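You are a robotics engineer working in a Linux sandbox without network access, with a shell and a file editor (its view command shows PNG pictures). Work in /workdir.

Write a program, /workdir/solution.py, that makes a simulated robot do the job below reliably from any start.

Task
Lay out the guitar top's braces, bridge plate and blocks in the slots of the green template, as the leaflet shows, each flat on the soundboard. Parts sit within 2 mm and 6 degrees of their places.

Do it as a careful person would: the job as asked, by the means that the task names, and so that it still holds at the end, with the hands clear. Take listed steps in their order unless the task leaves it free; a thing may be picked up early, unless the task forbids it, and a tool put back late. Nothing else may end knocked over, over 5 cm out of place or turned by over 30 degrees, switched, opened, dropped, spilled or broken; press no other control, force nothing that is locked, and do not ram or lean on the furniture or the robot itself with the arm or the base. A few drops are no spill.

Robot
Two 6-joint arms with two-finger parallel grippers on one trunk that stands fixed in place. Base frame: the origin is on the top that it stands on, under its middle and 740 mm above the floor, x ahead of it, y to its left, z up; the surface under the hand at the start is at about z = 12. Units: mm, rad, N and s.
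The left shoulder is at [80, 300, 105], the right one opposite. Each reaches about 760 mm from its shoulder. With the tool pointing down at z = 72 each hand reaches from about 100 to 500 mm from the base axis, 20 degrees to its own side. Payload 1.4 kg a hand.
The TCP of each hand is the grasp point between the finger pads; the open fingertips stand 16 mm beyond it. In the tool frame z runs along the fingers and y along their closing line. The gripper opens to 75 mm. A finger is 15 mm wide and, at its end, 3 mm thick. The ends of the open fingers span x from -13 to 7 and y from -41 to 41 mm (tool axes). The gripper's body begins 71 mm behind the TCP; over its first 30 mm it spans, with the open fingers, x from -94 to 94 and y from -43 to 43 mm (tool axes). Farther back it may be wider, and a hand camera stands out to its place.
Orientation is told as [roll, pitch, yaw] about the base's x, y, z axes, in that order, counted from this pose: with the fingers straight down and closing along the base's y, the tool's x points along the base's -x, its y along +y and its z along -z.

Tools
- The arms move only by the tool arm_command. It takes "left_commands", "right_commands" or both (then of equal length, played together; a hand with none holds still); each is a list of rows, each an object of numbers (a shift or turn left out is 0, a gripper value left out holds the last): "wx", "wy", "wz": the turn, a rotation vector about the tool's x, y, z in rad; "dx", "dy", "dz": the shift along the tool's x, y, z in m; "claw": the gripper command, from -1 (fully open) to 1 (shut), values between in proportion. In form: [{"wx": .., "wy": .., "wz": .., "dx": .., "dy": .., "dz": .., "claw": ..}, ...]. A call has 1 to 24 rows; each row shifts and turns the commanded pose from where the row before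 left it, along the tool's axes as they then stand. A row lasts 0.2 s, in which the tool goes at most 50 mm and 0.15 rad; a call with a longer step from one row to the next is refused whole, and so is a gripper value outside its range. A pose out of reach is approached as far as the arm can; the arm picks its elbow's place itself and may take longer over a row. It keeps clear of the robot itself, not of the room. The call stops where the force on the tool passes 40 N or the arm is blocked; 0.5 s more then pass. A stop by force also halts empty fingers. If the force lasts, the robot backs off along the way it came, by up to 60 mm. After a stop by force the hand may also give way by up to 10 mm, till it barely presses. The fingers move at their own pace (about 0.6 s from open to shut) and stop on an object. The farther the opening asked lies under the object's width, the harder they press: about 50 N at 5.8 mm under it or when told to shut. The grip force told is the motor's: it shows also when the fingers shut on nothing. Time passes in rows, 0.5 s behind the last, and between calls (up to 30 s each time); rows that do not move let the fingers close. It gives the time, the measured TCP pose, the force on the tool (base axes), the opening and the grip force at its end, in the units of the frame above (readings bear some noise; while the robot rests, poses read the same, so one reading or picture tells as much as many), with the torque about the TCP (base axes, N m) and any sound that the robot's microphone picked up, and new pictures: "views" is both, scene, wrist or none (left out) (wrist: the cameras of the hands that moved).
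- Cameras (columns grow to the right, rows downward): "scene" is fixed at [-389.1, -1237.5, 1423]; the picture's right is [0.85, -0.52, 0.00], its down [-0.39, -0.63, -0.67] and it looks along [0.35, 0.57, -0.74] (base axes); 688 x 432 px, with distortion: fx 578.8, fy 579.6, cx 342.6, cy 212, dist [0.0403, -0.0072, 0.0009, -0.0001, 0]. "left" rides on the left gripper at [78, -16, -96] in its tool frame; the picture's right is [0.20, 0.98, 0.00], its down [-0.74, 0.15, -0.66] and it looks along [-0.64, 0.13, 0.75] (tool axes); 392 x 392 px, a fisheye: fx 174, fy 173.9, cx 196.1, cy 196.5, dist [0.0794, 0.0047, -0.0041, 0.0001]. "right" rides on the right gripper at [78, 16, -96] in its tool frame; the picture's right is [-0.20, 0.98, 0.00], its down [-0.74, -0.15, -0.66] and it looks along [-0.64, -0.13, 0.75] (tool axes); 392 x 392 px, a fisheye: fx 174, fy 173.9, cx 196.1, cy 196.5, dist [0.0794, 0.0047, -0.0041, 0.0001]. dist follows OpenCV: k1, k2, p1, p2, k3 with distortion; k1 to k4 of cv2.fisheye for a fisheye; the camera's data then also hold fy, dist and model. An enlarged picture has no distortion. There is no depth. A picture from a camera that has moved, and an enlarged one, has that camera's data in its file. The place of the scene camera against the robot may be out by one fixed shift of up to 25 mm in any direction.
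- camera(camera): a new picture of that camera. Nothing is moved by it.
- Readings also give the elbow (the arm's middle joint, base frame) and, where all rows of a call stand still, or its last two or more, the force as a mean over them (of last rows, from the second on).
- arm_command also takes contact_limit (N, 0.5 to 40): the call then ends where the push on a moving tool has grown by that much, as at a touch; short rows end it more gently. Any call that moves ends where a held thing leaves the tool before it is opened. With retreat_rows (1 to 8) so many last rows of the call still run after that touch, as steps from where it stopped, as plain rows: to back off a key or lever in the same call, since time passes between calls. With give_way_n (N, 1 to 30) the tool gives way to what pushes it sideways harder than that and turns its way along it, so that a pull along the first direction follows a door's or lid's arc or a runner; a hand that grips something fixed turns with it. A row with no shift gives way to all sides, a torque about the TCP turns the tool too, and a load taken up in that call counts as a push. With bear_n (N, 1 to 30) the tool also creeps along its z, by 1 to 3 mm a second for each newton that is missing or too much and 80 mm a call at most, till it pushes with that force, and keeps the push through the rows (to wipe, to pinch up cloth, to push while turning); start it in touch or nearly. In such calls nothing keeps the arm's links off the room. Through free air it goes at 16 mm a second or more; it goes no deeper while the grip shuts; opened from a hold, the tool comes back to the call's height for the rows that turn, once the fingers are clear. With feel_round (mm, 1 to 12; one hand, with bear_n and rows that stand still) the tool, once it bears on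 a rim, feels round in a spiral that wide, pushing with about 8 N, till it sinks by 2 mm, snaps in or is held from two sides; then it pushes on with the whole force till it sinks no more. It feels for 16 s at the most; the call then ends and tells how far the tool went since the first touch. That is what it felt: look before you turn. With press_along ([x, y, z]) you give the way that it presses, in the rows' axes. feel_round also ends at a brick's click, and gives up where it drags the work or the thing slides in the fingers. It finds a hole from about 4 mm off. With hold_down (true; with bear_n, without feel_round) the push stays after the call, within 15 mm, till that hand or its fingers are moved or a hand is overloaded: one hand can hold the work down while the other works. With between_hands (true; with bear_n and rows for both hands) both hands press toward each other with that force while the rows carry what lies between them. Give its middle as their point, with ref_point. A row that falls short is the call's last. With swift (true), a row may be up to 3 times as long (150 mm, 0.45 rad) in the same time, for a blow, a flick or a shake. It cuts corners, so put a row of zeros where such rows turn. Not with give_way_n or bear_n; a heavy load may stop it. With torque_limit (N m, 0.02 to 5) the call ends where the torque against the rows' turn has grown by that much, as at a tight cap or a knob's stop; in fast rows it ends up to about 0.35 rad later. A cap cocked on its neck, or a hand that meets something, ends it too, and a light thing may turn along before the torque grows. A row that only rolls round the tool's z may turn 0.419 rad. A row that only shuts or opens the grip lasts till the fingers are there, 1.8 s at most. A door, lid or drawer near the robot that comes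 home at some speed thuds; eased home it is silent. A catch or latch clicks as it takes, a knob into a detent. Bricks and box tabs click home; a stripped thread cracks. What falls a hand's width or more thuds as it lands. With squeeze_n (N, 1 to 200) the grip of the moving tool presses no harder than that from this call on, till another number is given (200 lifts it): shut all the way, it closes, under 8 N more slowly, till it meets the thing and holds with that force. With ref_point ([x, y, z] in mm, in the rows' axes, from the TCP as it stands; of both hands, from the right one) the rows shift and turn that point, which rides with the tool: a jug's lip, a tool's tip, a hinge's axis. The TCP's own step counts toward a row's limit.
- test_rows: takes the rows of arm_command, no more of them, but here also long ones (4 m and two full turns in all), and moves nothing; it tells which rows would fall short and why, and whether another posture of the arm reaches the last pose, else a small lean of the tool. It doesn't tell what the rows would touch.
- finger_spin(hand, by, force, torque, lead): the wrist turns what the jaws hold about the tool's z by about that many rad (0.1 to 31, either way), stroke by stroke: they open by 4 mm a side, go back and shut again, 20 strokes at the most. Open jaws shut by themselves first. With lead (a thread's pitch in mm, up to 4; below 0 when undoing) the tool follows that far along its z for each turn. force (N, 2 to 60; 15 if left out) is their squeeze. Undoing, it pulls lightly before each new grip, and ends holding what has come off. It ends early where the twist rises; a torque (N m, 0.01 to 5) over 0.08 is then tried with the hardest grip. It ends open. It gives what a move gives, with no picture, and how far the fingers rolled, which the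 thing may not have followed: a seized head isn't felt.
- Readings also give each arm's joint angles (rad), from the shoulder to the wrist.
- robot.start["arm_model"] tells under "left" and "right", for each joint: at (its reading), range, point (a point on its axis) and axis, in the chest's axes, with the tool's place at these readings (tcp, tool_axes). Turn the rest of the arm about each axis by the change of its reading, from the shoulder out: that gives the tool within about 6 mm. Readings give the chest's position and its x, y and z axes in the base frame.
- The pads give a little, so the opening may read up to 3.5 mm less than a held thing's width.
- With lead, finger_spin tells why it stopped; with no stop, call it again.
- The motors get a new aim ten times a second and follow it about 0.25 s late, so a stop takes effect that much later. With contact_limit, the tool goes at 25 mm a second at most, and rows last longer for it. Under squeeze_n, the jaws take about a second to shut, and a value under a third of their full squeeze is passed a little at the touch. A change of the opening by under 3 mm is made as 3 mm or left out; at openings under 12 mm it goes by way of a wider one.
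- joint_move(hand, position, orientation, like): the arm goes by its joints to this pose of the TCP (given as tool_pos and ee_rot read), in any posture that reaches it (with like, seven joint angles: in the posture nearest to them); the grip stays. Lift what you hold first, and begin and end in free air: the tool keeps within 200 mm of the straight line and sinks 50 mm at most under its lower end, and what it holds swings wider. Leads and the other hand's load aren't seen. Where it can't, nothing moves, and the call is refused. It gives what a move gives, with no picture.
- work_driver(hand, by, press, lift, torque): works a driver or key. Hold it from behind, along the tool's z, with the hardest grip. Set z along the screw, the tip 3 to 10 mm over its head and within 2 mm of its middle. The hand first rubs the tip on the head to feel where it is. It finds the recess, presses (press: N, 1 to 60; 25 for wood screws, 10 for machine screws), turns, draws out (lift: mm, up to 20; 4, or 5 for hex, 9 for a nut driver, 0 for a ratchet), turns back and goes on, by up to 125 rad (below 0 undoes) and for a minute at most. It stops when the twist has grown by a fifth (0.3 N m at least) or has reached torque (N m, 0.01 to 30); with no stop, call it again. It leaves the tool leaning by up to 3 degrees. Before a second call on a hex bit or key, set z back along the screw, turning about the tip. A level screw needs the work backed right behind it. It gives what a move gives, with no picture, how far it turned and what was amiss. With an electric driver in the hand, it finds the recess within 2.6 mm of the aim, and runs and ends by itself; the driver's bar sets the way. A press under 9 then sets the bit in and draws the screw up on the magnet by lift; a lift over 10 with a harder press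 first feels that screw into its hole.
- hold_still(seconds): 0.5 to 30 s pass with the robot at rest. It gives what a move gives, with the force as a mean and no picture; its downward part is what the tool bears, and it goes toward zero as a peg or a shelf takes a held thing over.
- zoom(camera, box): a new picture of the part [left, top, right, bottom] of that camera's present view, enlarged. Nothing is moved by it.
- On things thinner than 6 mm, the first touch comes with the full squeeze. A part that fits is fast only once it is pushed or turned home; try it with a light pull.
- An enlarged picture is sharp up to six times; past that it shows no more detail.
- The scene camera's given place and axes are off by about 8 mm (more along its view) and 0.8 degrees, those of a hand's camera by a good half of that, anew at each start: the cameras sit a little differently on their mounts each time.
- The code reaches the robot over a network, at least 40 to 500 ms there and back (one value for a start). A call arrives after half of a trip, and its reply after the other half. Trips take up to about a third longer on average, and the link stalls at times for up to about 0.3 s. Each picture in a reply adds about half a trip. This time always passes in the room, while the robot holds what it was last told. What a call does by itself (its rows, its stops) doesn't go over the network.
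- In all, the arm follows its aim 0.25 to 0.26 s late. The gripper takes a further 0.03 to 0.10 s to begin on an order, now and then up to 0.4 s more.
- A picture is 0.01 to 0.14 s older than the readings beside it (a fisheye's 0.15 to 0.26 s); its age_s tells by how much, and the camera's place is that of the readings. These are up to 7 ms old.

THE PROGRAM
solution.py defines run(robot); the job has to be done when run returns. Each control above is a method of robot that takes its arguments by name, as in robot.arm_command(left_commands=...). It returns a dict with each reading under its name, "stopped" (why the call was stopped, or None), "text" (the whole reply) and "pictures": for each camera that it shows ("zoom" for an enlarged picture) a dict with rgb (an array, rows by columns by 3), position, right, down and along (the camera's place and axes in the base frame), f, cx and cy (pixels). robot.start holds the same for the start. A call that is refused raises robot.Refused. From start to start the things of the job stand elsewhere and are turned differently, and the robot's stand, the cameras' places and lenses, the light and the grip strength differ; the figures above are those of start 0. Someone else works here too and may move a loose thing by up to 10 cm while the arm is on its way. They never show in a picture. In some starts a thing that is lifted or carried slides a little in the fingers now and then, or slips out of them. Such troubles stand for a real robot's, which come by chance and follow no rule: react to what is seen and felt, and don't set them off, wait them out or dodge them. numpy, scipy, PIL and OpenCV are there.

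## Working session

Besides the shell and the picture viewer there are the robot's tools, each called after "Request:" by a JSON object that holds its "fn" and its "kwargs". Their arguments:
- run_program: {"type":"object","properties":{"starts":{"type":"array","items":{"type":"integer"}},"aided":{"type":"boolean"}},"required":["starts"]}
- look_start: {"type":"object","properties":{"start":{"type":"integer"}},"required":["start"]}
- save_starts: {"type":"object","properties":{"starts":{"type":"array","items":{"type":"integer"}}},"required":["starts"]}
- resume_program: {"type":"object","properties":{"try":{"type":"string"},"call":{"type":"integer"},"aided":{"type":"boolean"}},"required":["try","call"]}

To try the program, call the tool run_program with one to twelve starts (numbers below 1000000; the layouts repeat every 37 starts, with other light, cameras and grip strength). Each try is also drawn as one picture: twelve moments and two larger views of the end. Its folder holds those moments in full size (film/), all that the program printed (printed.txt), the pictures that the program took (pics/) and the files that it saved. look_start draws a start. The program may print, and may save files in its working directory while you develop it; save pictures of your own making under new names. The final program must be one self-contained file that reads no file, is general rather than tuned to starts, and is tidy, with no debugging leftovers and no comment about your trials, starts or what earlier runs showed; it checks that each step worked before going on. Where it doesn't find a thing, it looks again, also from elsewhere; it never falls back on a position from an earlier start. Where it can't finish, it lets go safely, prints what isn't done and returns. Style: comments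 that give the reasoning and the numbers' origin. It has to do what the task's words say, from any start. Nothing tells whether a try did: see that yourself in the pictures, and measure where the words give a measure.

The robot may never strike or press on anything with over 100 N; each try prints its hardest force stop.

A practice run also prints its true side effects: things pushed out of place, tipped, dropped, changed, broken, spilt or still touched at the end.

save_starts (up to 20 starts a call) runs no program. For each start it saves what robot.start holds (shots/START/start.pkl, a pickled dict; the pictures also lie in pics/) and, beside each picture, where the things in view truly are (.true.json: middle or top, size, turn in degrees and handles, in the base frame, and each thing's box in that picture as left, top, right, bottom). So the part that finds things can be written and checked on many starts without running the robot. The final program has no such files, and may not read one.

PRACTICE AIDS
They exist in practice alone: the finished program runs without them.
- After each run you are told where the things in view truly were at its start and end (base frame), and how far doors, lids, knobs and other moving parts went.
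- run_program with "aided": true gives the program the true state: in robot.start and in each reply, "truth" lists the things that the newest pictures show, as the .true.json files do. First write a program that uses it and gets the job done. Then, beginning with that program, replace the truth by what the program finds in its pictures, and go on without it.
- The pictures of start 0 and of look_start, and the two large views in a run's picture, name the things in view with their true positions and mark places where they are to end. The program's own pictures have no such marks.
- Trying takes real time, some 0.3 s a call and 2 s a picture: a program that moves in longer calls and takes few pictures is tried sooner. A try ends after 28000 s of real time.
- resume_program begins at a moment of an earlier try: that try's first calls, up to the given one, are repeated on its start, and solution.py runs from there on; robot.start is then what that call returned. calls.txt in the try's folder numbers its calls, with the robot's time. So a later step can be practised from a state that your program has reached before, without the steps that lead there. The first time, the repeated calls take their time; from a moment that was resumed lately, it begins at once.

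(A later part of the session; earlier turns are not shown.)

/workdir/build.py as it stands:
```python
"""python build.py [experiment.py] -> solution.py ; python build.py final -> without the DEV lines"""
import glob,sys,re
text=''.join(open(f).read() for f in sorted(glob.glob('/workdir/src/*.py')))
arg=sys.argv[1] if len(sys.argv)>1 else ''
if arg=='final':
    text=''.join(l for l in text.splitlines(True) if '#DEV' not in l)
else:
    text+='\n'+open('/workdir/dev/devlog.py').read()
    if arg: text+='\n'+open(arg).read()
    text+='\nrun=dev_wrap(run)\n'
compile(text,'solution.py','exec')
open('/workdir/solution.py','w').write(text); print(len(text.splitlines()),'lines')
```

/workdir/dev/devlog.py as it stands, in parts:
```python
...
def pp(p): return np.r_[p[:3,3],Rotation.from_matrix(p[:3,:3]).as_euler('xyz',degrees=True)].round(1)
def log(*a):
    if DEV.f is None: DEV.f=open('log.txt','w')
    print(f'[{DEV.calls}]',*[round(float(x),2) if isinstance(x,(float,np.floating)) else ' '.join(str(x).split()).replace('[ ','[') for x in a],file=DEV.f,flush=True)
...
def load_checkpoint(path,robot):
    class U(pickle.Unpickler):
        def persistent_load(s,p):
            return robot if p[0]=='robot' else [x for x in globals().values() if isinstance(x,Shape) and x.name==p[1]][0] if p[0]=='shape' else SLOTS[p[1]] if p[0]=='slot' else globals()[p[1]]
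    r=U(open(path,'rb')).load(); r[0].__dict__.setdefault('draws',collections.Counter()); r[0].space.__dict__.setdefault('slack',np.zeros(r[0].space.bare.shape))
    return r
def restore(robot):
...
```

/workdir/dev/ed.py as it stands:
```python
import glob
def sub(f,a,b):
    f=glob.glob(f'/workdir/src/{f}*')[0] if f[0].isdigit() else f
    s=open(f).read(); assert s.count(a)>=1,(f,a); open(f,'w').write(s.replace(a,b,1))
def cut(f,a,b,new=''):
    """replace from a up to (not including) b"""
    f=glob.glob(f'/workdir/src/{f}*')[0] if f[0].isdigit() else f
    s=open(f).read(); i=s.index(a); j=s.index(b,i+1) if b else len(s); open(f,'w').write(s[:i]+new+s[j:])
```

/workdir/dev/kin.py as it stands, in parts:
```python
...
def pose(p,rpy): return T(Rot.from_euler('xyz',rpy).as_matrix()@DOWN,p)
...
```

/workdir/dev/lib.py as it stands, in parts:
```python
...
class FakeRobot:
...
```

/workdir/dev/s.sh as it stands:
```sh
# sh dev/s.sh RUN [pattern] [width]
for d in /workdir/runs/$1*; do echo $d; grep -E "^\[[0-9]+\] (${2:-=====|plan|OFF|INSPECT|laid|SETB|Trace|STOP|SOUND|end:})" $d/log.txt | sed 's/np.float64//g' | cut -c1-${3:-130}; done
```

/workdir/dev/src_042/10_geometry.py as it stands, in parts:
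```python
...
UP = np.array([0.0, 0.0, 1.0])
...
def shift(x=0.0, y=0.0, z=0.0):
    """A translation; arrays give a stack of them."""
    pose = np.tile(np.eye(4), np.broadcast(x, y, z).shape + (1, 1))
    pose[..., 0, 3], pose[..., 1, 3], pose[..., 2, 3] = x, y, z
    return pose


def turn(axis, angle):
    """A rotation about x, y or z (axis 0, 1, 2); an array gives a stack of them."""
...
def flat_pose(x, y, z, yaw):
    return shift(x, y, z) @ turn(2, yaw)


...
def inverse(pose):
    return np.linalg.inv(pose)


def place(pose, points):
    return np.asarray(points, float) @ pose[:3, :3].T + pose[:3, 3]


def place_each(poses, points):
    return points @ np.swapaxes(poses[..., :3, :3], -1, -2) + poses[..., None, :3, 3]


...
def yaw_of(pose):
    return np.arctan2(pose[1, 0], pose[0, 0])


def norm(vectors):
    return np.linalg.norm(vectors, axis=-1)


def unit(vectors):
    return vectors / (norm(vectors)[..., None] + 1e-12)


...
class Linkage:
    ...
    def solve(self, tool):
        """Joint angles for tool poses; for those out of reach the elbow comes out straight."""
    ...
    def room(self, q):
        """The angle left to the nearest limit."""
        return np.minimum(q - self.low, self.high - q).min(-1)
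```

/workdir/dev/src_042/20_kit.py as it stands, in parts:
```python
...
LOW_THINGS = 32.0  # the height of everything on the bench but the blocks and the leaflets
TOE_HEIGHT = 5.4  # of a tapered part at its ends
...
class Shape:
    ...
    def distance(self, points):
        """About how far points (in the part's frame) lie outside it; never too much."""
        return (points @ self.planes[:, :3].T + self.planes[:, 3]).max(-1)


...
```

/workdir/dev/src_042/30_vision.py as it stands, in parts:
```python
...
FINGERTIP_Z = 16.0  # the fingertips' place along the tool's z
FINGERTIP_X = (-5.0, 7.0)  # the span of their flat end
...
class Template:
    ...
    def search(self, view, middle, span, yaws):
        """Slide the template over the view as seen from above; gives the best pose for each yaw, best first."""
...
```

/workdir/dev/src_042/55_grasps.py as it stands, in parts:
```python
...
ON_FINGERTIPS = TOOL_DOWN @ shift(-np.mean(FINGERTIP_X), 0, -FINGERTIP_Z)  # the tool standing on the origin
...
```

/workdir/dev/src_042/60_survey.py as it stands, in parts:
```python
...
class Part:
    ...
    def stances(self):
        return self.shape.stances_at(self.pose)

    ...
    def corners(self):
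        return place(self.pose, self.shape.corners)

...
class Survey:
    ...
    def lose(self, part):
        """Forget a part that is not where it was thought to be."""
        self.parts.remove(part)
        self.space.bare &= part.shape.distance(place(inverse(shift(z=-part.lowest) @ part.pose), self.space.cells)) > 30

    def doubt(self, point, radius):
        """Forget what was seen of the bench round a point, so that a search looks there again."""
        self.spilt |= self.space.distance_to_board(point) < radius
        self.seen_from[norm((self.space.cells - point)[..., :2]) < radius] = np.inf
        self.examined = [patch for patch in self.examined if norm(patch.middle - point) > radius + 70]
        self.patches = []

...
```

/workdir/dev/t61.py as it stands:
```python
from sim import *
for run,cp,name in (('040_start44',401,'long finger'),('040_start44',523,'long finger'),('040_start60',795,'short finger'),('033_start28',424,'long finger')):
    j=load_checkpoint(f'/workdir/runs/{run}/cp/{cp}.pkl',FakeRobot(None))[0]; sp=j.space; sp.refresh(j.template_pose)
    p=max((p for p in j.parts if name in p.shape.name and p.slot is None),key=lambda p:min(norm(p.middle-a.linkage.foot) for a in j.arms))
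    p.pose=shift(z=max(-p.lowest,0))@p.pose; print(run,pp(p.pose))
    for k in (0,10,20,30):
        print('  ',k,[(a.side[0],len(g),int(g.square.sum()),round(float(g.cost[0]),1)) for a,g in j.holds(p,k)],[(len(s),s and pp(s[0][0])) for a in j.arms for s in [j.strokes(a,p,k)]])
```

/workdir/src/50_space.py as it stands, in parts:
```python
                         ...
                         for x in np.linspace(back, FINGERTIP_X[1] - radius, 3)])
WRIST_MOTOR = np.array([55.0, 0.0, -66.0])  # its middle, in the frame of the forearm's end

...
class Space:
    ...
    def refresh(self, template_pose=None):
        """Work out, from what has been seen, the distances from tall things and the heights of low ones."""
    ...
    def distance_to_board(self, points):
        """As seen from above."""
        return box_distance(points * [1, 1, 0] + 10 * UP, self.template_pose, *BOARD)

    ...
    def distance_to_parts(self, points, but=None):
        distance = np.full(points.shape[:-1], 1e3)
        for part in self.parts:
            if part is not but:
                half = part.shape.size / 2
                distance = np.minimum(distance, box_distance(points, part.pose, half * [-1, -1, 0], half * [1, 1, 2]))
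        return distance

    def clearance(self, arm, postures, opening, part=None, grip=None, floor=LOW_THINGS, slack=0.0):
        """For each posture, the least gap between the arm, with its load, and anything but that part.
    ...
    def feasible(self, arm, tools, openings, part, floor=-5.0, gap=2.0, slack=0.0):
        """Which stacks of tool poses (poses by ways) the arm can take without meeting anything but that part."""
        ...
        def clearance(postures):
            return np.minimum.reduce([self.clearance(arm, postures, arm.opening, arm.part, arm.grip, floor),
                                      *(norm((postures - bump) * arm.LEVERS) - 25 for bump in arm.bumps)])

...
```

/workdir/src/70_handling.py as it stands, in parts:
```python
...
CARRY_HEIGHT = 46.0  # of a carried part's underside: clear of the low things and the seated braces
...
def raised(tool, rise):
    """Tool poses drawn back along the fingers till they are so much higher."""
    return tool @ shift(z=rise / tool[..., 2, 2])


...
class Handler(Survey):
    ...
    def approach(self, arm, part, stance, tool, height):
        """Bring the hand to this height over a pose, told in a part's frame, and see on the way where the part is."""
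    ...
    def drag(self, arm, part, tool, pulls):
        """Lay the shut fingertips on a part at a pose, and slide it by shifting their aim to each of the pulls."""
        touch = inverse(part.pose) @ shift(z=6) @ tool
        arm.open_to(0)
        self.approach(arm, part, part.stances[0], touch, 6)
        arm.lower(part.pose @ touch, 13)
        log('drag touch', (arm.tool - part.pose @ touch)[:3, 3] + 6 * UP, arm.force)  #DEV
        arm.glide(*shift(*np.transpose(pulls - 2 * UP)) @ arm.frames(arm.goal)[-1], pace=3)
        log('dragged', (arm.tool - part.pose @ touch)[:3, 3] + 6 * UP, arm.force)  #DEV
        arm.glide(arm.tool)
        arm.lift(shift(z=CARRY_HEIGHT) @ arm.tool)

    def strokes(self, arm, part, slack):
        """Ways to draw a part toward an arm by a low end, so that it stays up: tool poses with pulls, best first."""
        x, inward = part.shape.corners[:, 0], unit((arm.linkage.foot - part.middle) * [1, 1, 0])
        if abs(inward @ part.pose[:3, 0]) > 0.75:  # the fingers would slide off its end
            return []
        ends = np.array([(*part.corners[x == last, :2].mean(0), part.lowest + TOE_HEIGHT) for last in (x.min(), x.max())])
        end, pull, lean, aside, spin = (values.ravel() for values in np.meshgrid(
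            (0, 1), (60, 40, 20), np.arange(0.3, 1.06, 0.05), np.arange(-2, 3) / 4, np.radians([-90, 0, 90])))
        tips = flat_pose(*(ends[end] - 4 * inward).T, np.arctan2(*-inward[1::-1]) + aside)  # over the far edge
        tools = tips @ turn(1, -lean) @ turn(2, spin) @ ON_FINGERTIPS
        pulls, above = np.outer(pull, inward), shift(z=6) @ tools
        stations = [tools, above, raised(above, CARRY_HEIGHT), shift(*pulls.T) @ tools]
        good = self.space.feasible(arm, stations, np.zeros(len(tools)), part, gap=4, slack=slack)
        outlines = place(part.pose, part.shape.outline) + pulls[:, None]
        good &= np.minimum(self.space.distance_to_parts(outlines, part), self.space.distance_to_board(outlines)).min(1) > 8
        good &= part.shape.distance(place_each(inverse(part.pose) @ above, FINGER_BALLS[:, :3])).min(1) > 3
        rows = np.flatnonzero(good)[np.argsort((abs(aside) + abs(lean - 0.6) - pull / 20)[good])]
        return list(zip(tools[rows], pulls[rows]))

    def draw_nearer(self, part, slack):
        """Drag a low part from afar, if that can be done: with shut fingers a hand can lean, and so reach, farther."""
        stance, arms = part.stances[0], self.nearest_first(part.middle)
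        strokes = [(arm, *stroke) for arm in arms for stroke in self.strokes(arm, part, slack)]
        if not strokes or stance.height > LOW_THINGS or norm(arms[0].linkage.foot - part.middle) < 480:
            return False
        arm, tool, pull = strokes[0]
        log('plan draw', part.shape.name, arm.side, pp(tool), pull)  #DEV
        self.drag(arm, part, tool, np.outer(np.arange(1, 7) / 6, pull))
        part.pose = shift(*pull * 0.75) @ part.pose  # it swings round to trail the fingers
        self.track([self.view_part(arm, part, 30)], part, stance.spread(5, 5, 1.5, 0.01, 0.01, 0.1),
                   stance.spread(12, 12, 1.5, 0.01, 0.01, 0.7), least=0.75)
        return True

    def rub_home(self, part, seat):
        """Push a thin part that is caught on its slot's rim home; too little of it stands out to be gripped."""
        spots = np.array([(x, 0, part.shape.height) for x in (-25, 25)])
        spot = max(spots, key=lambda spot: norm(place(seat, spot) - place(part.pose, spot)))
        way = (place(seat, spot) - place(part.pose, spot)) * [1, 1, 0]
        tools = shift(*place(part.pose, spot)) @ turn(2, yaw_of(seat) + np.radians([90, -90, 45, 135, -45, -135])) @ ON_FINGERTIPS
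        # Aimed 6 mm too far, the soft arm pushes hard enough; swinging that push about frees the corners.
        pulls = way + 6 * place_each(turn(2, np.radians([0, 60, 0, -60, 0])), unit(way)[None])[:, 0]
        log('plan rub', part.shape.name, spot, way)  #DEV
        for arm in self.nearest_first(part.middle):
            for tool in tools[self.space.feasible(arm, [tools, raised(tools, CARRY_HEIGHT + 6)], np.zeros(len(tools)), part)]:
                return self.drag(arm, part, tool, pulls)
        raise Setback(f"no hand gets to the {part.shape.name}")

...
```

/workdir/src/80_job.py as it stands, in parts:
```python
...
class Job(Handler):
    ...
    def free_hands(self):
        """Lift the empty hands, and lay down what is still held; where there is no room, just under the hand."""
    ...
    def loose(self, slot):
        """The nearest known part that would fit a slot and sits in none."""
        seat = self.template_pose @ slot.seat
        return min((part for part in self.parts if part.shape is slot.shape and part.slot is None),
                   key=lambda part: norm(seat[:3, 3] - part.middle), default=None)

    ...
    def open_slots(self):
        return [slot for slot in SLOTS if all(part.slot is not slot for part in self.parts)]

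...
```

```bash
cd /workdir/dev && cat > t62.py <<'EOF'
from sim import *
j=load_checkpoint(f'/workdir/runs/040_start44/cp/401.pkl',FakeRobot(None))[0]; sp=j.space; sp.refresh(j.template_pose); self=j
part=max((p for p in j.parts if 'long finger' in p.shape.name and p.slot is None),key=lambda p:min(norm(p.middle-a.linkage.foot) for a in j.arms))
part.pose=flat_pose(*part.pose[:2,3],0,yaw_of(part.pose)); arm=j.arms[1]
x, inward = part.shape.corners[:, 0], unit((arm.linkage.foot - part.middle) * [1, 1, 0])
ends = np.array([(*part.corners[x == last, :2].mean(0), part.lowest + TOE_HEIGHT) for last in (x.min(), x.max())]); print(ends)
lean=np.arange(0.3,1.06,0.05); print(lean)
for spin in (-90,-45,0,45,90):
  for aside in (-.75,-.5,-.25,0,.25):
    tips = flat_pose(*(ends[1] - 4 * inward).T, np.arctan2(*-inward[1::-1]) + aside)
    tools = tips @ turn(1, -lean) @ turn(2, np.radians(spin)) @ ON_FINGERTIPS
    st=[tools, raised(shift(z=6)@tools, CARRY_HEIGHT), shift(*20*inward) @ tools]
    q=arm.solve(np.array(st)); r=np.nan_to_num(arm.room(q),nan=-1).min(0)
    c=np.array([sp.clearance(arm,np.nan_to_num(p),0*lean,part,floor=None) for p in q]).min(0)
    c2=np.array([sp.clearance(arm,np.nan_to_num(p),0*lean,part,floor=None,slack=1000) for p in q]).min(0)
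    print(spin,aside,' '.join('   .   ' if a<.06 else f'{b:3.0f}/{d:3.0f}' for a,b,d in zip(r,c,c2)))
EOF
python t62.py
```

```text
[[646.58 -89.15   5.4 ]
 [620.69 -37.25   5.4 ]]
[0.3  0.35 0.4  0.45 0.5  0.55 0.6  0.65 0.7  0.75 0.8  0.85 0.9  0.95 1.   1.05]
-90 -0.75    .       .       .       .       .       .       .       .       .       .       .       .       .       .       .       .   
-90 -0.5    .       .       .       .       .       .       .       .       .       .       .       .       .       .       .       .   
-90 -0.25    .       .       .    -25/-15 -25/-15 -24/-15 -24/-16 -25/-16 -25/-16 -25/-16 -25/-16 -25/-16 -25/-16 -25/-18 -25/-23 -27/-27
-90 0    .       .       .       .    -32/-16 -31/-16 -32/-16 -33/-16 -35/-16 -35/-16 -35/-16 -33/-16 -35/-16 -35/-18 -36/-23 -37/-27
-90 0.25    .       .       .       .       .    -54/-16 -54/-16 -48/-16 -48/-16 -50/-16 -50/-16 -50/-16 -50/-16 -50/-18 -50/-23 -50/-27
-45 -0.75    .       .       .       .       .       .       .       .     -4/ -4  -6/ -6  -7/ -7  -8/ -8 -12/-12 -18/-18 -23/-23 -27/-27
-45 -0.5    .       .       .       .       .       .    -11/ -4 -11/ -6 -10/ -8 -10/-10 -12/-12 -13/-13 -15/-15 -15/-15 -17/-17 -24/-24
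-45 -0.25    .       .       .       .       .       .    -16/  5 -17/  1 -17/ -2 -18/ -4 -19/ -6 -19/ -7 -20/ -9 -20/-11 -21/-17 -24/-24
-45 0    .       .       .       .       .       .    -20/  9 -23/  6 -25/  3 -25/ -0 -25/ -3 -24/ -7 -25/-10 -25/-14 -25/-12 -25/-19
-45 0.25    .       .       .       .       .       .       .    -36/  5 -40/ -1 -43/ -8 -40/-14 -36/-21 -36/-28 -39/-35 -42/-41 -48/-48
0 -0.75    .       .       .       .       .       .       .       .       .       .       .       .    -16/-16 -22/-22 -30/-30 -37/-37
0 -0.5    .       .       .       .       .       .       .       .       .     -2/ -2  -5/ -5  -8/ -8 -15/-15 -22/-22 -30/-30 -37/-37
0 -0.25    .       .       .       .       .       .       .       .    -10/-10 -17/-17 -25/-25 -32/-32 -39/-39 -46/-46 -54/-54 -61/-61
0 0    .       .       .       .       .       .       .     -3/ -3 -10/-10 -17/-17 -25/-25 -32/-32 -39/-39 -46/-46 -54/-54 -61/-61
0 0.25    .       .       .       .       .       .       .    -13/ -3 -15/-10 -17/-17 -25/-25 -32/-32 -39/-39 -46/-46 -54/-54 -61/-61
45 -0.75    .       .       .       .       .       .       .       .       .       .       .       .       .       .    -25/-25 -31/-31
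45 -0.5    .       .       .       .       .       .       .       .       .       .    -14/-14 -21/-21 -28/-28 -35/-35 -41/-41 -48/-48
45 -0.25    .       .       .       .       .       .       .       .     -3/  6  -6/ -6 -14/-14 -20/-20 -26/-26 -32/-32 -39/-39 -46/-46
45 0    .       .       .       .       .       .       .    -26/  5 -25/ -1 -27/ -8 -27/-14 -26/-21 -28/-28 -35/-35 -41/-41 -48/-48
45 0.25    .       .       .       .       .       .    -27/ 12 -27/  5 -27/ -1 -27/ -8 -27/-14 -27/-21 -28/-28 -35/-35 -41/-41 -48/-48
90 -0.75    .       .       .       .       .       .       .       .       .       .       .       .       .       .    -23/-23 -27/-27
90 -0.5    .       .       .       .       .       .       .       .       .     -5/ -1  -5/ -5 -10/-10 -14/-14 -18/-18 -23/-23 -27/-27
90 -0.25    .       .       .       .       .       .    -27/ 10 -27/  7 -26/  3 -25/ -1 -26/ -5 -26/-10 -27/-12 -25/-14 -21/-16 -19/-19
90 0    .       .       .       .    -27/ 17 -27/ 14 -27/ 10 -27/  7 -27/  3 -27/ -1 -27/ -5 -27/-10 -27/-14 -27/-18 -27/-23 -27/-27
90 0.25    .       .       .    -27/ 20 -27/ 17 -27/ 14 -27/ 10 -27/  7 -27/  3 -27/ -1 -27/ -5 -27/-10 -27/-14 -27/-18 -27/-23 -27/-27
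```

```bash
cd /workdir && for d in runs/03[4-9]* runs/040*; do if grep -q 'plan draw' $d/log.txt 2>/dev/null; then echo $d; grep -E "=====|plan draw|dragged" $d/log.txt | grep -B1 -A2 'plan draw' | head -13 | cut -c1-140; fi; done
```

```text
runs/036_start23
[591] ===== 6 long finger brace [615.7 -690.3 0.8 0.2 0.2 68.5]
[592] plan draw long finger brace 133 [599.2 -714.3 17.3 134.2 0. 54.9] [-49.1 34.48 -0. ]
[610] ===== 6 long finger brace [612.7 -688.4 -1.4 0.2 -0.1 74.2]
[611] plan draw long finger brace 116 [598.9 -713.4 15.1 134.2 0. 54.9] [-49.09 34.5 -0. ]
[631] ===== 6 long finger brace [603.4 -686.8 -2. 0.2 0. 73.9]
[632] plan draw long finger brace 131 [589.9 -712.1 15. 137. 0. 54.6] [-48.88 34.8 -0. ]
[650] ===== 6 long finger brace [600.6 -683.6 -0.5 0.1 0.3 73.7]
[651] plan draw long finger brace 159 [588.7 -707.6 17. -139.9 0. -125.4] [-48.93 34.72 -0. ]
[662] dragged [-47.52 32.97 3.62] [8.1 -5.1 -0.7]
[665] ===== 6 long finger brace [547.5 -653.5 0.7 0.1 -0.1 80.5]
runs/040_start44
[996] ===== 6 long finger brace [640.6 -66.3 4. 90.5 0. 116.3]
[997] plan draw long finger brace 2 [623.2 -36.4 17.7 -180. 45.8 173.3] [-37.1 -14.96 -0. ]
[1010] dragged [-30.09 -11.52 0.48] [9.3 4.3 2.3]
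[1013] ===== 6 long finger brace [647.8 -65.5 3.5 90.6 0.2 115.3]
[1014] plan draw long finger brace 3 [630.9 -35.3 17.1 -180. 45.8 173.1] [-55.72 -22.26 -0. ]
[1029] dragged [-46.69 -18.34 0.1 ] [0.1 -2.4 0.1]
[1032] ===== 6 long finger brace [648.2 -71. 3.4 90.6 0.1 120.7]
[1033] plan draw long finger brace 2 [628.7 -41.9 17. -180. 45.8 172.7] [-37.25 -14.56 -0. ]
[1046] dragged [-29.15 -12.27 -0.03] [9.4 3.7 1.1]
[1049] ===== 6 long finger brace [647.9 -79.1 3.6 90.6 -0.2 129.1]
[1050] plan draw long finger brace 1 [625.4 -52.1 17.7 180. 43. 172.1] [-18.7 -7.09 -0. ]
[1065] dragged [-8.79 -2.14 -0.22] [9.7 5.6 0.3]
[1068] ===== 6 long finger brace [645.8 -80.9 2.7 90.4 -0.4 136.5]
runs/040_start60
[490] ===== 5 short finger brace [589.2 -562.3 1.5 -0.1 -0.1 -173.2]
[491] plan draw short finger brace 5 [564. -567.8 20.1 145.6 0. 92.3] [-17.92 8.89 -0. ]
[503] dragged [-16.31 8.98 -2.95] [5.9 -5.8 -0.7]
[506] ===== 5 short finger brace [592.1 -558.5 1.4 0.1 -0. -172.8]
[507] plan draw short finger brace 3 [566.9 -564.2 20. 145.6 0. 92.7] [-53.96 26.24 -0. ]
[519] dragged [-51.45 24.86 -2.7 ] [5.8 -4.5 0.2]
[525] ===== 5 short finger brace [474.4 -36.2 -0.4 0.1 -0.4 75.1]
[567] ===== 6 long finger brace [617.5 -689.1 2.3 -0.2 0.3 -111.1]
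[568] plan draw long finger brace 22 [600.4 -712.7 18.7 134.2 -0. 55.1] [-49.19 34.36 -0. ]
[584] dragged [-45.75 31.64 -2.51] [6.1 -6.1 -0.4]
[598] ===== 6 long finger brace [603.4 -669. 6.6 90.2 -0.1 60. ]
[599] plan draw long finger brace 54 [585.4 -692.8 20.7 139.9 0. 55.8] [-49.64 33.7 -0. ]
[612] dragged [-47.12 31.98 -2.56] [6. -5.9 -0.8]
```

```bash
cd /workdir && PYTHONPATH=dev python - <<'EOF'
from ed import *
cut('70','    def strokes(self, arm, part, slack):','    def draw_nearer(','''    def strokes(self, arm, part, slack):
        """Ways to rake a part toward an arm: tool poses with pulls, best first.

        The shut fingers lean over a low end and stand on the bench behind it. Pushed higher up, it would topple.
        """
        x, inward = part.shape.corners[:, 0], unit((arm.linkage.foot - part.middle) * [1, 1, 0])
        if abs(inward @ part.pose[:3, 0]) > 0.75:  # the fingers would slide off its end
            return []
        ends = np.array([part.corners[x == last].mean(0) - 4 * np.sign(last) * part.pose[:3, 0] for last in (x.min(), x.max())])
        ends[:, 2], count = part.lowest, 20000
        behind, pull, lean, aside, spin = self.random.uniform((8, 30, 0.3, -0.6, -1.6), (25, 70, 1, 0.6, 1.6), (count, 5)).T
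        tips = flat_pose(*(self.random.choice(ends, count) - np.outer(behind, inward)).T, np.arctan2(*-inward[1::-1]) + aside)
        tools = tips @ turn(1, -lean) @ turn(2, spin) @ ON_FINGERTIPS
        tools = shift(z=abs(tools[:, 2, :2]) @ (6, 3)) @ tools  # onto the lowest corner of the tips
        pulls = np.outer(pull, inward)
        outlines = place(part.pose, part.shape.outline) + pulls[:, None]
        rows = np.flatnonzero((np.minimum(self.space.distance_to_parts(outlines, part), self.space.distance_to_board(outlines)).min(1) > 8)
                              & (part.shape.distance(place_each(inverse(part.pose) @ tools, SHUT_FINGERS)).min(1) > 3))
        stations = [tools[rows], raised(tools[rows], CARRY_HEIGHT + 6), shift(*pulls[rows].T) @ tools[rows]]
        rows = rows[self.space.feasible(arm, stations, np.zeros(len(rows)), part, slack=slack)]
        rows = rows[np.argsort((abs(aside) + lean + behind / 20 - pull / 50)[rows])]
        return list(zip(tools[rows], pulls[rows]))

''')
sub('50','''WRIST_MOTOR =''','''SHUT_FINGERS = np.array([(x, y * side, z) for back, y, z in np.linspace((FINGERTIP_X[0], 3, FINGERTIP_Z), (-25, 6.3, -4), 11)
                         for x in np.linspace(back, FINGERTIP_X[1], 5) for side in (-1, 1)])  # points on their last 20 mm
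WRIST_MOTOR =''')
sub('70','''        strokes = [(arm, *stroke) for arm in arms for stroke in self.strokes(arm, part, slack)]
        if not strokes or stance.height > LOW_THINGS or norm(arms[0].linkage.foot - part.middle) < 480:
''','''        worth = stance.height < LOW_THINGS and norm(arms[0].linkage.foot - part.middle) > 480
        strokes = [(arm, *stroke) for arm in arms if worth for stroke in self.strokes(arm, part, slack)]
        if not strokes:
''')
sub('70','np.outer(np.arange(1, 7) / 6, pull))','np.outer(np.arange(7) / 6, pull) + UP)')
sub('70','part.pose = shift(*pull * 0.75) @ part.pose','part.pose = shift(*pull / 2) @ part.pose')
sub('70','shift(*np.transpose(pulls - 2 * UP))','shift(*pulls.T)')
sub('70','return self.drag(arm, part, tool, pulls)','return self.drag(arm, part, tool, pulls - 2 * UP)')
sub('70','"""Lay the shut fingertips on a part at a pose, and slide it by shifting their aim to each of the pulls."""','"""Set the shut fingertips down on or by a part, and slide it by shifting their aim to each of the pulls."""')
sub('70','self.approach(arm, part, part.stances[0], touch, 6)','self.approach(arm, part, part.stances[0], touch, 8)')
EOF
cd dev; time python t61.py; cd ..; cat > dev/e23.py <<'EOF'
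def run(robot):
    job=restore(robot)[0]; job.space.refresh(job.template_pose)
    slot=job.open_slots()[0]; part=job.loose(slot)
    for k in range(3):
        log('=====',pp(part.pose))
        try:
            for slack in (0,10,20):
                if job.draw_nearer(part,slack): break
            else: break
        except Setback as e:
            log('SETBACK',e); job.free_hands(); job.lose(part); job.doubt(part.middle,130); n=len(job.parts); job.search([part.shape],part.middle); part=job.parts[n]
    log('=====',pp(part.pose))
EOF
python build.py dev/e23.py; grep -E "^(56|59)" runs/040_start60/cp/index.txt runs/036_start23/cp/index.txt
```

```text
040_start44 [633.6 -63.2   0.1   0.1   0.2 116.5]
   0 [] [(0, []), (1, array([632.8, -33.9,  17.1, 165.4,  38.2, 163.2]))]
   10 [('r', 1, 0, 6.9)] [(0, []), (1, array([635.6, -32.3,  17. , 159.3,  36.6, 150.6]))]
   20 [('r', 3, 0, 6.1)] [(0, []), (10, array([ 632.2,  -32.1,   15.3, -136.9,   20.6, -106.5]))]
   30 [('r', 54, 0, 5.6)] [(0, []), (96, array([ 633.7,  -35.1,   14.8, -144.8,    0.4,  -68. ]))]
040_start44 [640.2 -66.6   4.6  90.4  -0.1 116.6]
   0 [] [(0, []), (3, array([ 643.4,  -36.8,   17.4, -179.3,   43.5, -164.4]))]
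   10 [] [(0, []), (11, array([ 642.8,  -35.6,   17.4, -173. ,   45.1, -161.8]))]
   20 [] [(0, []), (22, array([644.9, -36.8,  17.9, 159.5,  38. , 163.6]))]
   30 [] [(0, []), (61, array([ 663.6,  -80.5,   15.2, -139.7,    0.5,  -80.5]))]
040_start60 [ 593.8 -558.5    1.3   -0.4    0.3    8.2]
   0 [] [(0, []), (0, [])]
   10 [('r', 5, 0, 3.0)] [(0, []), (0, [])]
   20 [('r', 5, 0, 3.0)] [(0, []), (0, [])]
   30 [('r', 5, 0, 3.0)] [(0, []), (0, [])]
033_start28 [ 637.8 -538.3    6.2    2.9   -8.7 -148.3]
   0 [('r', 9, 0, 3.6)] [(0, []), (0, [])]
   10 [('r', 20, 0, 3.4)] [(0, []), (1, array([ 627.3, -563.7,   14.1,  127. ,    4.5,  104.8]))]
   20 [('r', 23, 0, 3.4)] [(0, []), (2, array([ 628.3, -563.1,   15.1,  131.1,    7.2,  104.5]))]
   30 [('r', 57, 0, 3.4)] [(0, []), (19, array([ 669. , -531.4,   17.2,  142. ,   12.3,   90.3]))]
2579 lines
runs/040_start60/cp/index.txt:568 1101.4 106.1 453.8
runs/040_start60/cp/index.txt:599 1159.3 106.0 494.1
runs/036_start23/cp/index.txt:592 1406.1 107.4 477.5
real	0m13.521s
user	0m11.969s
sys	0m1.716s
```

Request:
{"fn": "resume_program", "kwargs": {"try": "040_start44", "call": 401}}

```text
start 44: the program ran to its end; ended at 969 s after 52 calls; force stops 0; side effects: none; picture: runs/045_start44/film.png
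truly, at the start (base frame, mm): lower cross brace middle [256.0, -82.0, 8.0], turned -3.0 degrees; upper cross brace middle [95.0, -588.0, 8.0], turned 90.0 degrees; transverse bar middle [190.0, 73.0, 8.0], turned -19.0 degrees; flat brace middle [343.0, -33.0, 3.0], turned 1.0 degrees; long tone bar middle [371.0, -672.0, 7.0], turned 82.0 degrees; short tone bar middle [285.0, -739.0, 7.0], turned 89.0 degrees; long finger brace middle [640.0, -62.0, 6.0], turned -63.0 degrees; short finger brace middle [297.0, -117.0, 6.0], turned 13.0 degrees; long finger brace middle [100.0, -788.0, 6.0], turned 107.0 degrees; short finger brace middle [48.0, -604.0, 6.0], turned -165.0 degrees; bridge plate middle [419.0, -697.0, 10.0], turned 0.0 degrees; neck block middle [508.0, 110.0, 29.0], turned 103.0 degrees; end block middle [466.0, 28.0, 33.0], turned -36.0 degrees; pickup cover middle [429.0, 240.0, 12.0], turned -95.0 degrees; maple spacer middle [359.0, 285.0, 5.0], turned -93.0 degrees; pole piece middle [299.0, 295.0, 19.0], turned -90.0 degrees
truly, at the end (base frame, mm): lower cross brace middle [382.0, -358.0, 23.0], turned -45.0 degrees; upper cross brace middle [326.0, -359.0, 23.0], turned -135.0 degrees; transverse bar middle [190.0, 73.0, 8.0], turned -19.0 degrees; flat brace middle [354.0, -193.0, 18.0], turned 0.0 degrees; long tone bar middle [371.0, -672.0, 7.0], turned 82.0 degrees; short tone bar middle [285.0, -739.0, 7.0], turned 89.0 degrees; long finger brace middle [558.0, -103.0, 6.0], turned -67.0 degrees; short finger brace middle [297.0, -117.0, 6.0], turned 13.0 degrees; long finger brace middle [100.0, -788.0, 6.0], turned 107.0 degrees; short finger brace middle [48.0, -604.0, 6.0], turned -165.0 degrees; bridge plate middle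 [354.0, -390.0, 17.0], turned -90.0 degrees; neck block middle [508.0, 110.0, 29.0], turned 103.0 degrees; end block middle [466.0, 28.0, 33.0], turned -36.0 degrees; leaflet middle [624.0, -338.0, 133.0], turned -87.0 degrees; bar magnet middle [247.0, 430.0, 5.0], turned -86.0 degrees; maple spacer middle [359.0, 185.0, 5.0], turned -87.0 degrees
```

Request:
{"fn": "resume_program", "kwargs": {"try": "040_start60", "call": 568}}

```text
start 60: the program ran to its end; ended at 1220 s after 64 calls; force stops 0; side effects: none; picture: runs/046_start60/film.png
truly, at the start (base frame, mm): lower cross brace middle [300.0, -97.0, 8.0], turned 178.0 degrees; upper cross brace middle [286.0, -618.0, 8.0], turned 1.0 degrees; transverse bar middle [122.0, 54.0, 8.0], turned 105.0 degrees; flat brace middle [292.0, -56.0, 3.0], turned 3.0 degrees; long tone bar middle [86.0, -680.0, 7.0], turned 18.0 degrees; short tone bar middle [276.0, -816.0, 7.0], turned 33.0 degrees; long finger brace middle [144.0, -188.0, 6.0], turned -94.0 degrees; short finger brace middle [480.0, -43.0, 6.0], turned 75.0 degrees; long finger brace middle [617.0, -694.0, 6.0], turned -112.0 degrees; short finger brace middle [592.0, -564.0, 6.0], turned 6.0 degrees; bridge plate middle [419.0, -697.0, 10.0], turned 0.0 degrees; neck block middle [271.0, 46.0, 29.0], turned 63.0 degrees; end block middle [496.0, 50.0, 33.0], turned -47.0 degrees; pickup cover middle [429.0, 240.0, 12.0], turned -95.0 degrees; maple spacer middle [359.0, 285.0, 5.0], turned -93.0 degrees; pole piece middle [299.0, 295.0, 19.0], turned -90.0 degrees
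truly, at the end (base frame, mm): lower cross brace middle [382.0, -358.0, 23.0], turned -45.0 degrees; upper cross brace middle [326.0, -359.0, 23.0], turned -135.0 degrees; transverse bar middle [122.0, 54.0, 8.0], turned 105.0 degrees; flat brace middle [353.0, -193.0, 18.0], turned 180.0 degrees; long tone bar middle [86.0, -680.0, 7.0], turned 18.0 degrees; short tone bar middle [276.0, -816.0, 7.0], turned 33.0 degrees; long finger brace middle [440.0, -363.0, 21.0], turned 45.0 degrees; short finger brace middle [466.0, -402.0, 21.0], turned 45.0 degrees; long finger brace middle [495.0, -608.0, 4.0], turned -116.0 degrees; short finger brace middle [595.0, -563.0, 6.0], turned 8.0 degrees; bridge plate middle [354.0, -389.0, 17.0], turned -91.0 degrees; neck block middle [271.0, 46.0, 29.0], turned 63.0 degrees; end block middle [496.0, 50.0, 33.0], turned -47.0 degrees; bar magnet middle [247.0, 430.0, 5.0], turned -86.0 degrees; pickup base plate middle [254.0, 595.0, 18.0], turned -90.0 degrees; pole piece middle [254.0, 295.0, 19.0], turned -90.0 degrees
```

```bash
cd /workdir && sh dev/s.sh 04[56] '=====|plan|SETB|drag|Trace' 130
```

```text
/workdir/runs/045_start44
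[403] ===== [633.6 -63.2 -3.8 0.1 0.2 116.5]
[403] plan draw long finger brace right [633.5 -34.4 13.3 159.6 33.9 155.2] [-29. -11.97 -0. ]
[417] drag touch [-0.75 3.01 1.6 ] [8.2 3.9 4. ]
[418] dragged [-25.55 -7.5 3.05] [8.9 3.7 0. ]
[421] ===== [620.6 -71.4 -0.2 0.1 0.6 114.8]
[421] plan draw long finger brace right [621. -41. 16.2 167. 42.1 164.9] [-34.39 -14.02 -0. ]
[433] drag touch [-0.96 -0.18 -0.43] [-4.4 -1.8 5.4]
[434] dragged [-28.78 -12.01 1.51] [6.5 3.5 1.6]
[437] ===== [600.6 -84.1 -0.3 0.1 0.4 113.3]
[437] plan draw long finger brace right [598.8 -56.8 16.8 -164.4 35.1 -136.6] [-62.34 -24.89 -0. ]
[450] drag touch [0.44 2.34 -0.03] [4. 1.9 7.7]
[452] dragged [-55.18 -20.42 1.59] [6.5 2.3 -0.3]
[455] ===== [551.5 -106.1 0.3 0.1 0.7 111.6]
/workdir/runs/046_start60
[568] ===== [617.5 -689.1 2.3 -0.2 0.3 -111.1]
[568] plan draw long finger brace right [613. -720.9 16.3 -129.6 20.4 -116.5] [-51.41 35.92 -0. ]
[584] drag touch [2.33 -3.95 -1.18] [2.8 -2.7 3.4]
[586] dragged [-46.26 31.1 1.96] [5.95 -4.63 0.12]
[589] ===== [579.3 -663.5 -0.2 -0.2 0.2 -111.9]
[589] plan draw long finger brace right [577.6 -692.5 15.2 -141.5 12.7 -133.1] [-56.61 39.67 -0. ]
[601] drag touch [-0.78 -0.67 -0.61] [-1.7 1.7 2.5]
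[603] dragged [-53.19 35.96 2.97] [5.1 -4.7 0. ]
[606] ===== [541.6 -634.3 0.6 -0.3 0.2 -121.6]
[606] plan draw long finger brace right [537.8 -662.7 16.6 154.9 3.6 58.6] [-55.87 38.83 -0. ]
[616] drag touch [0.96 -0.11 4.06] [5.3 -4.6 1. ]
[618] dragged [-51.91 37.48 5.23] [5.4 -4. 0.9]
[621] SETBACK the long finger brace is not where it was
[632] ===== [499.6 -607.7 5.4 90.5 -0.1 -115.9]
```

```bash
cd /workdir && python build.py; rm -rf dev/src_047; cp -r src dev/src_047
```

```text
2566 lines
```

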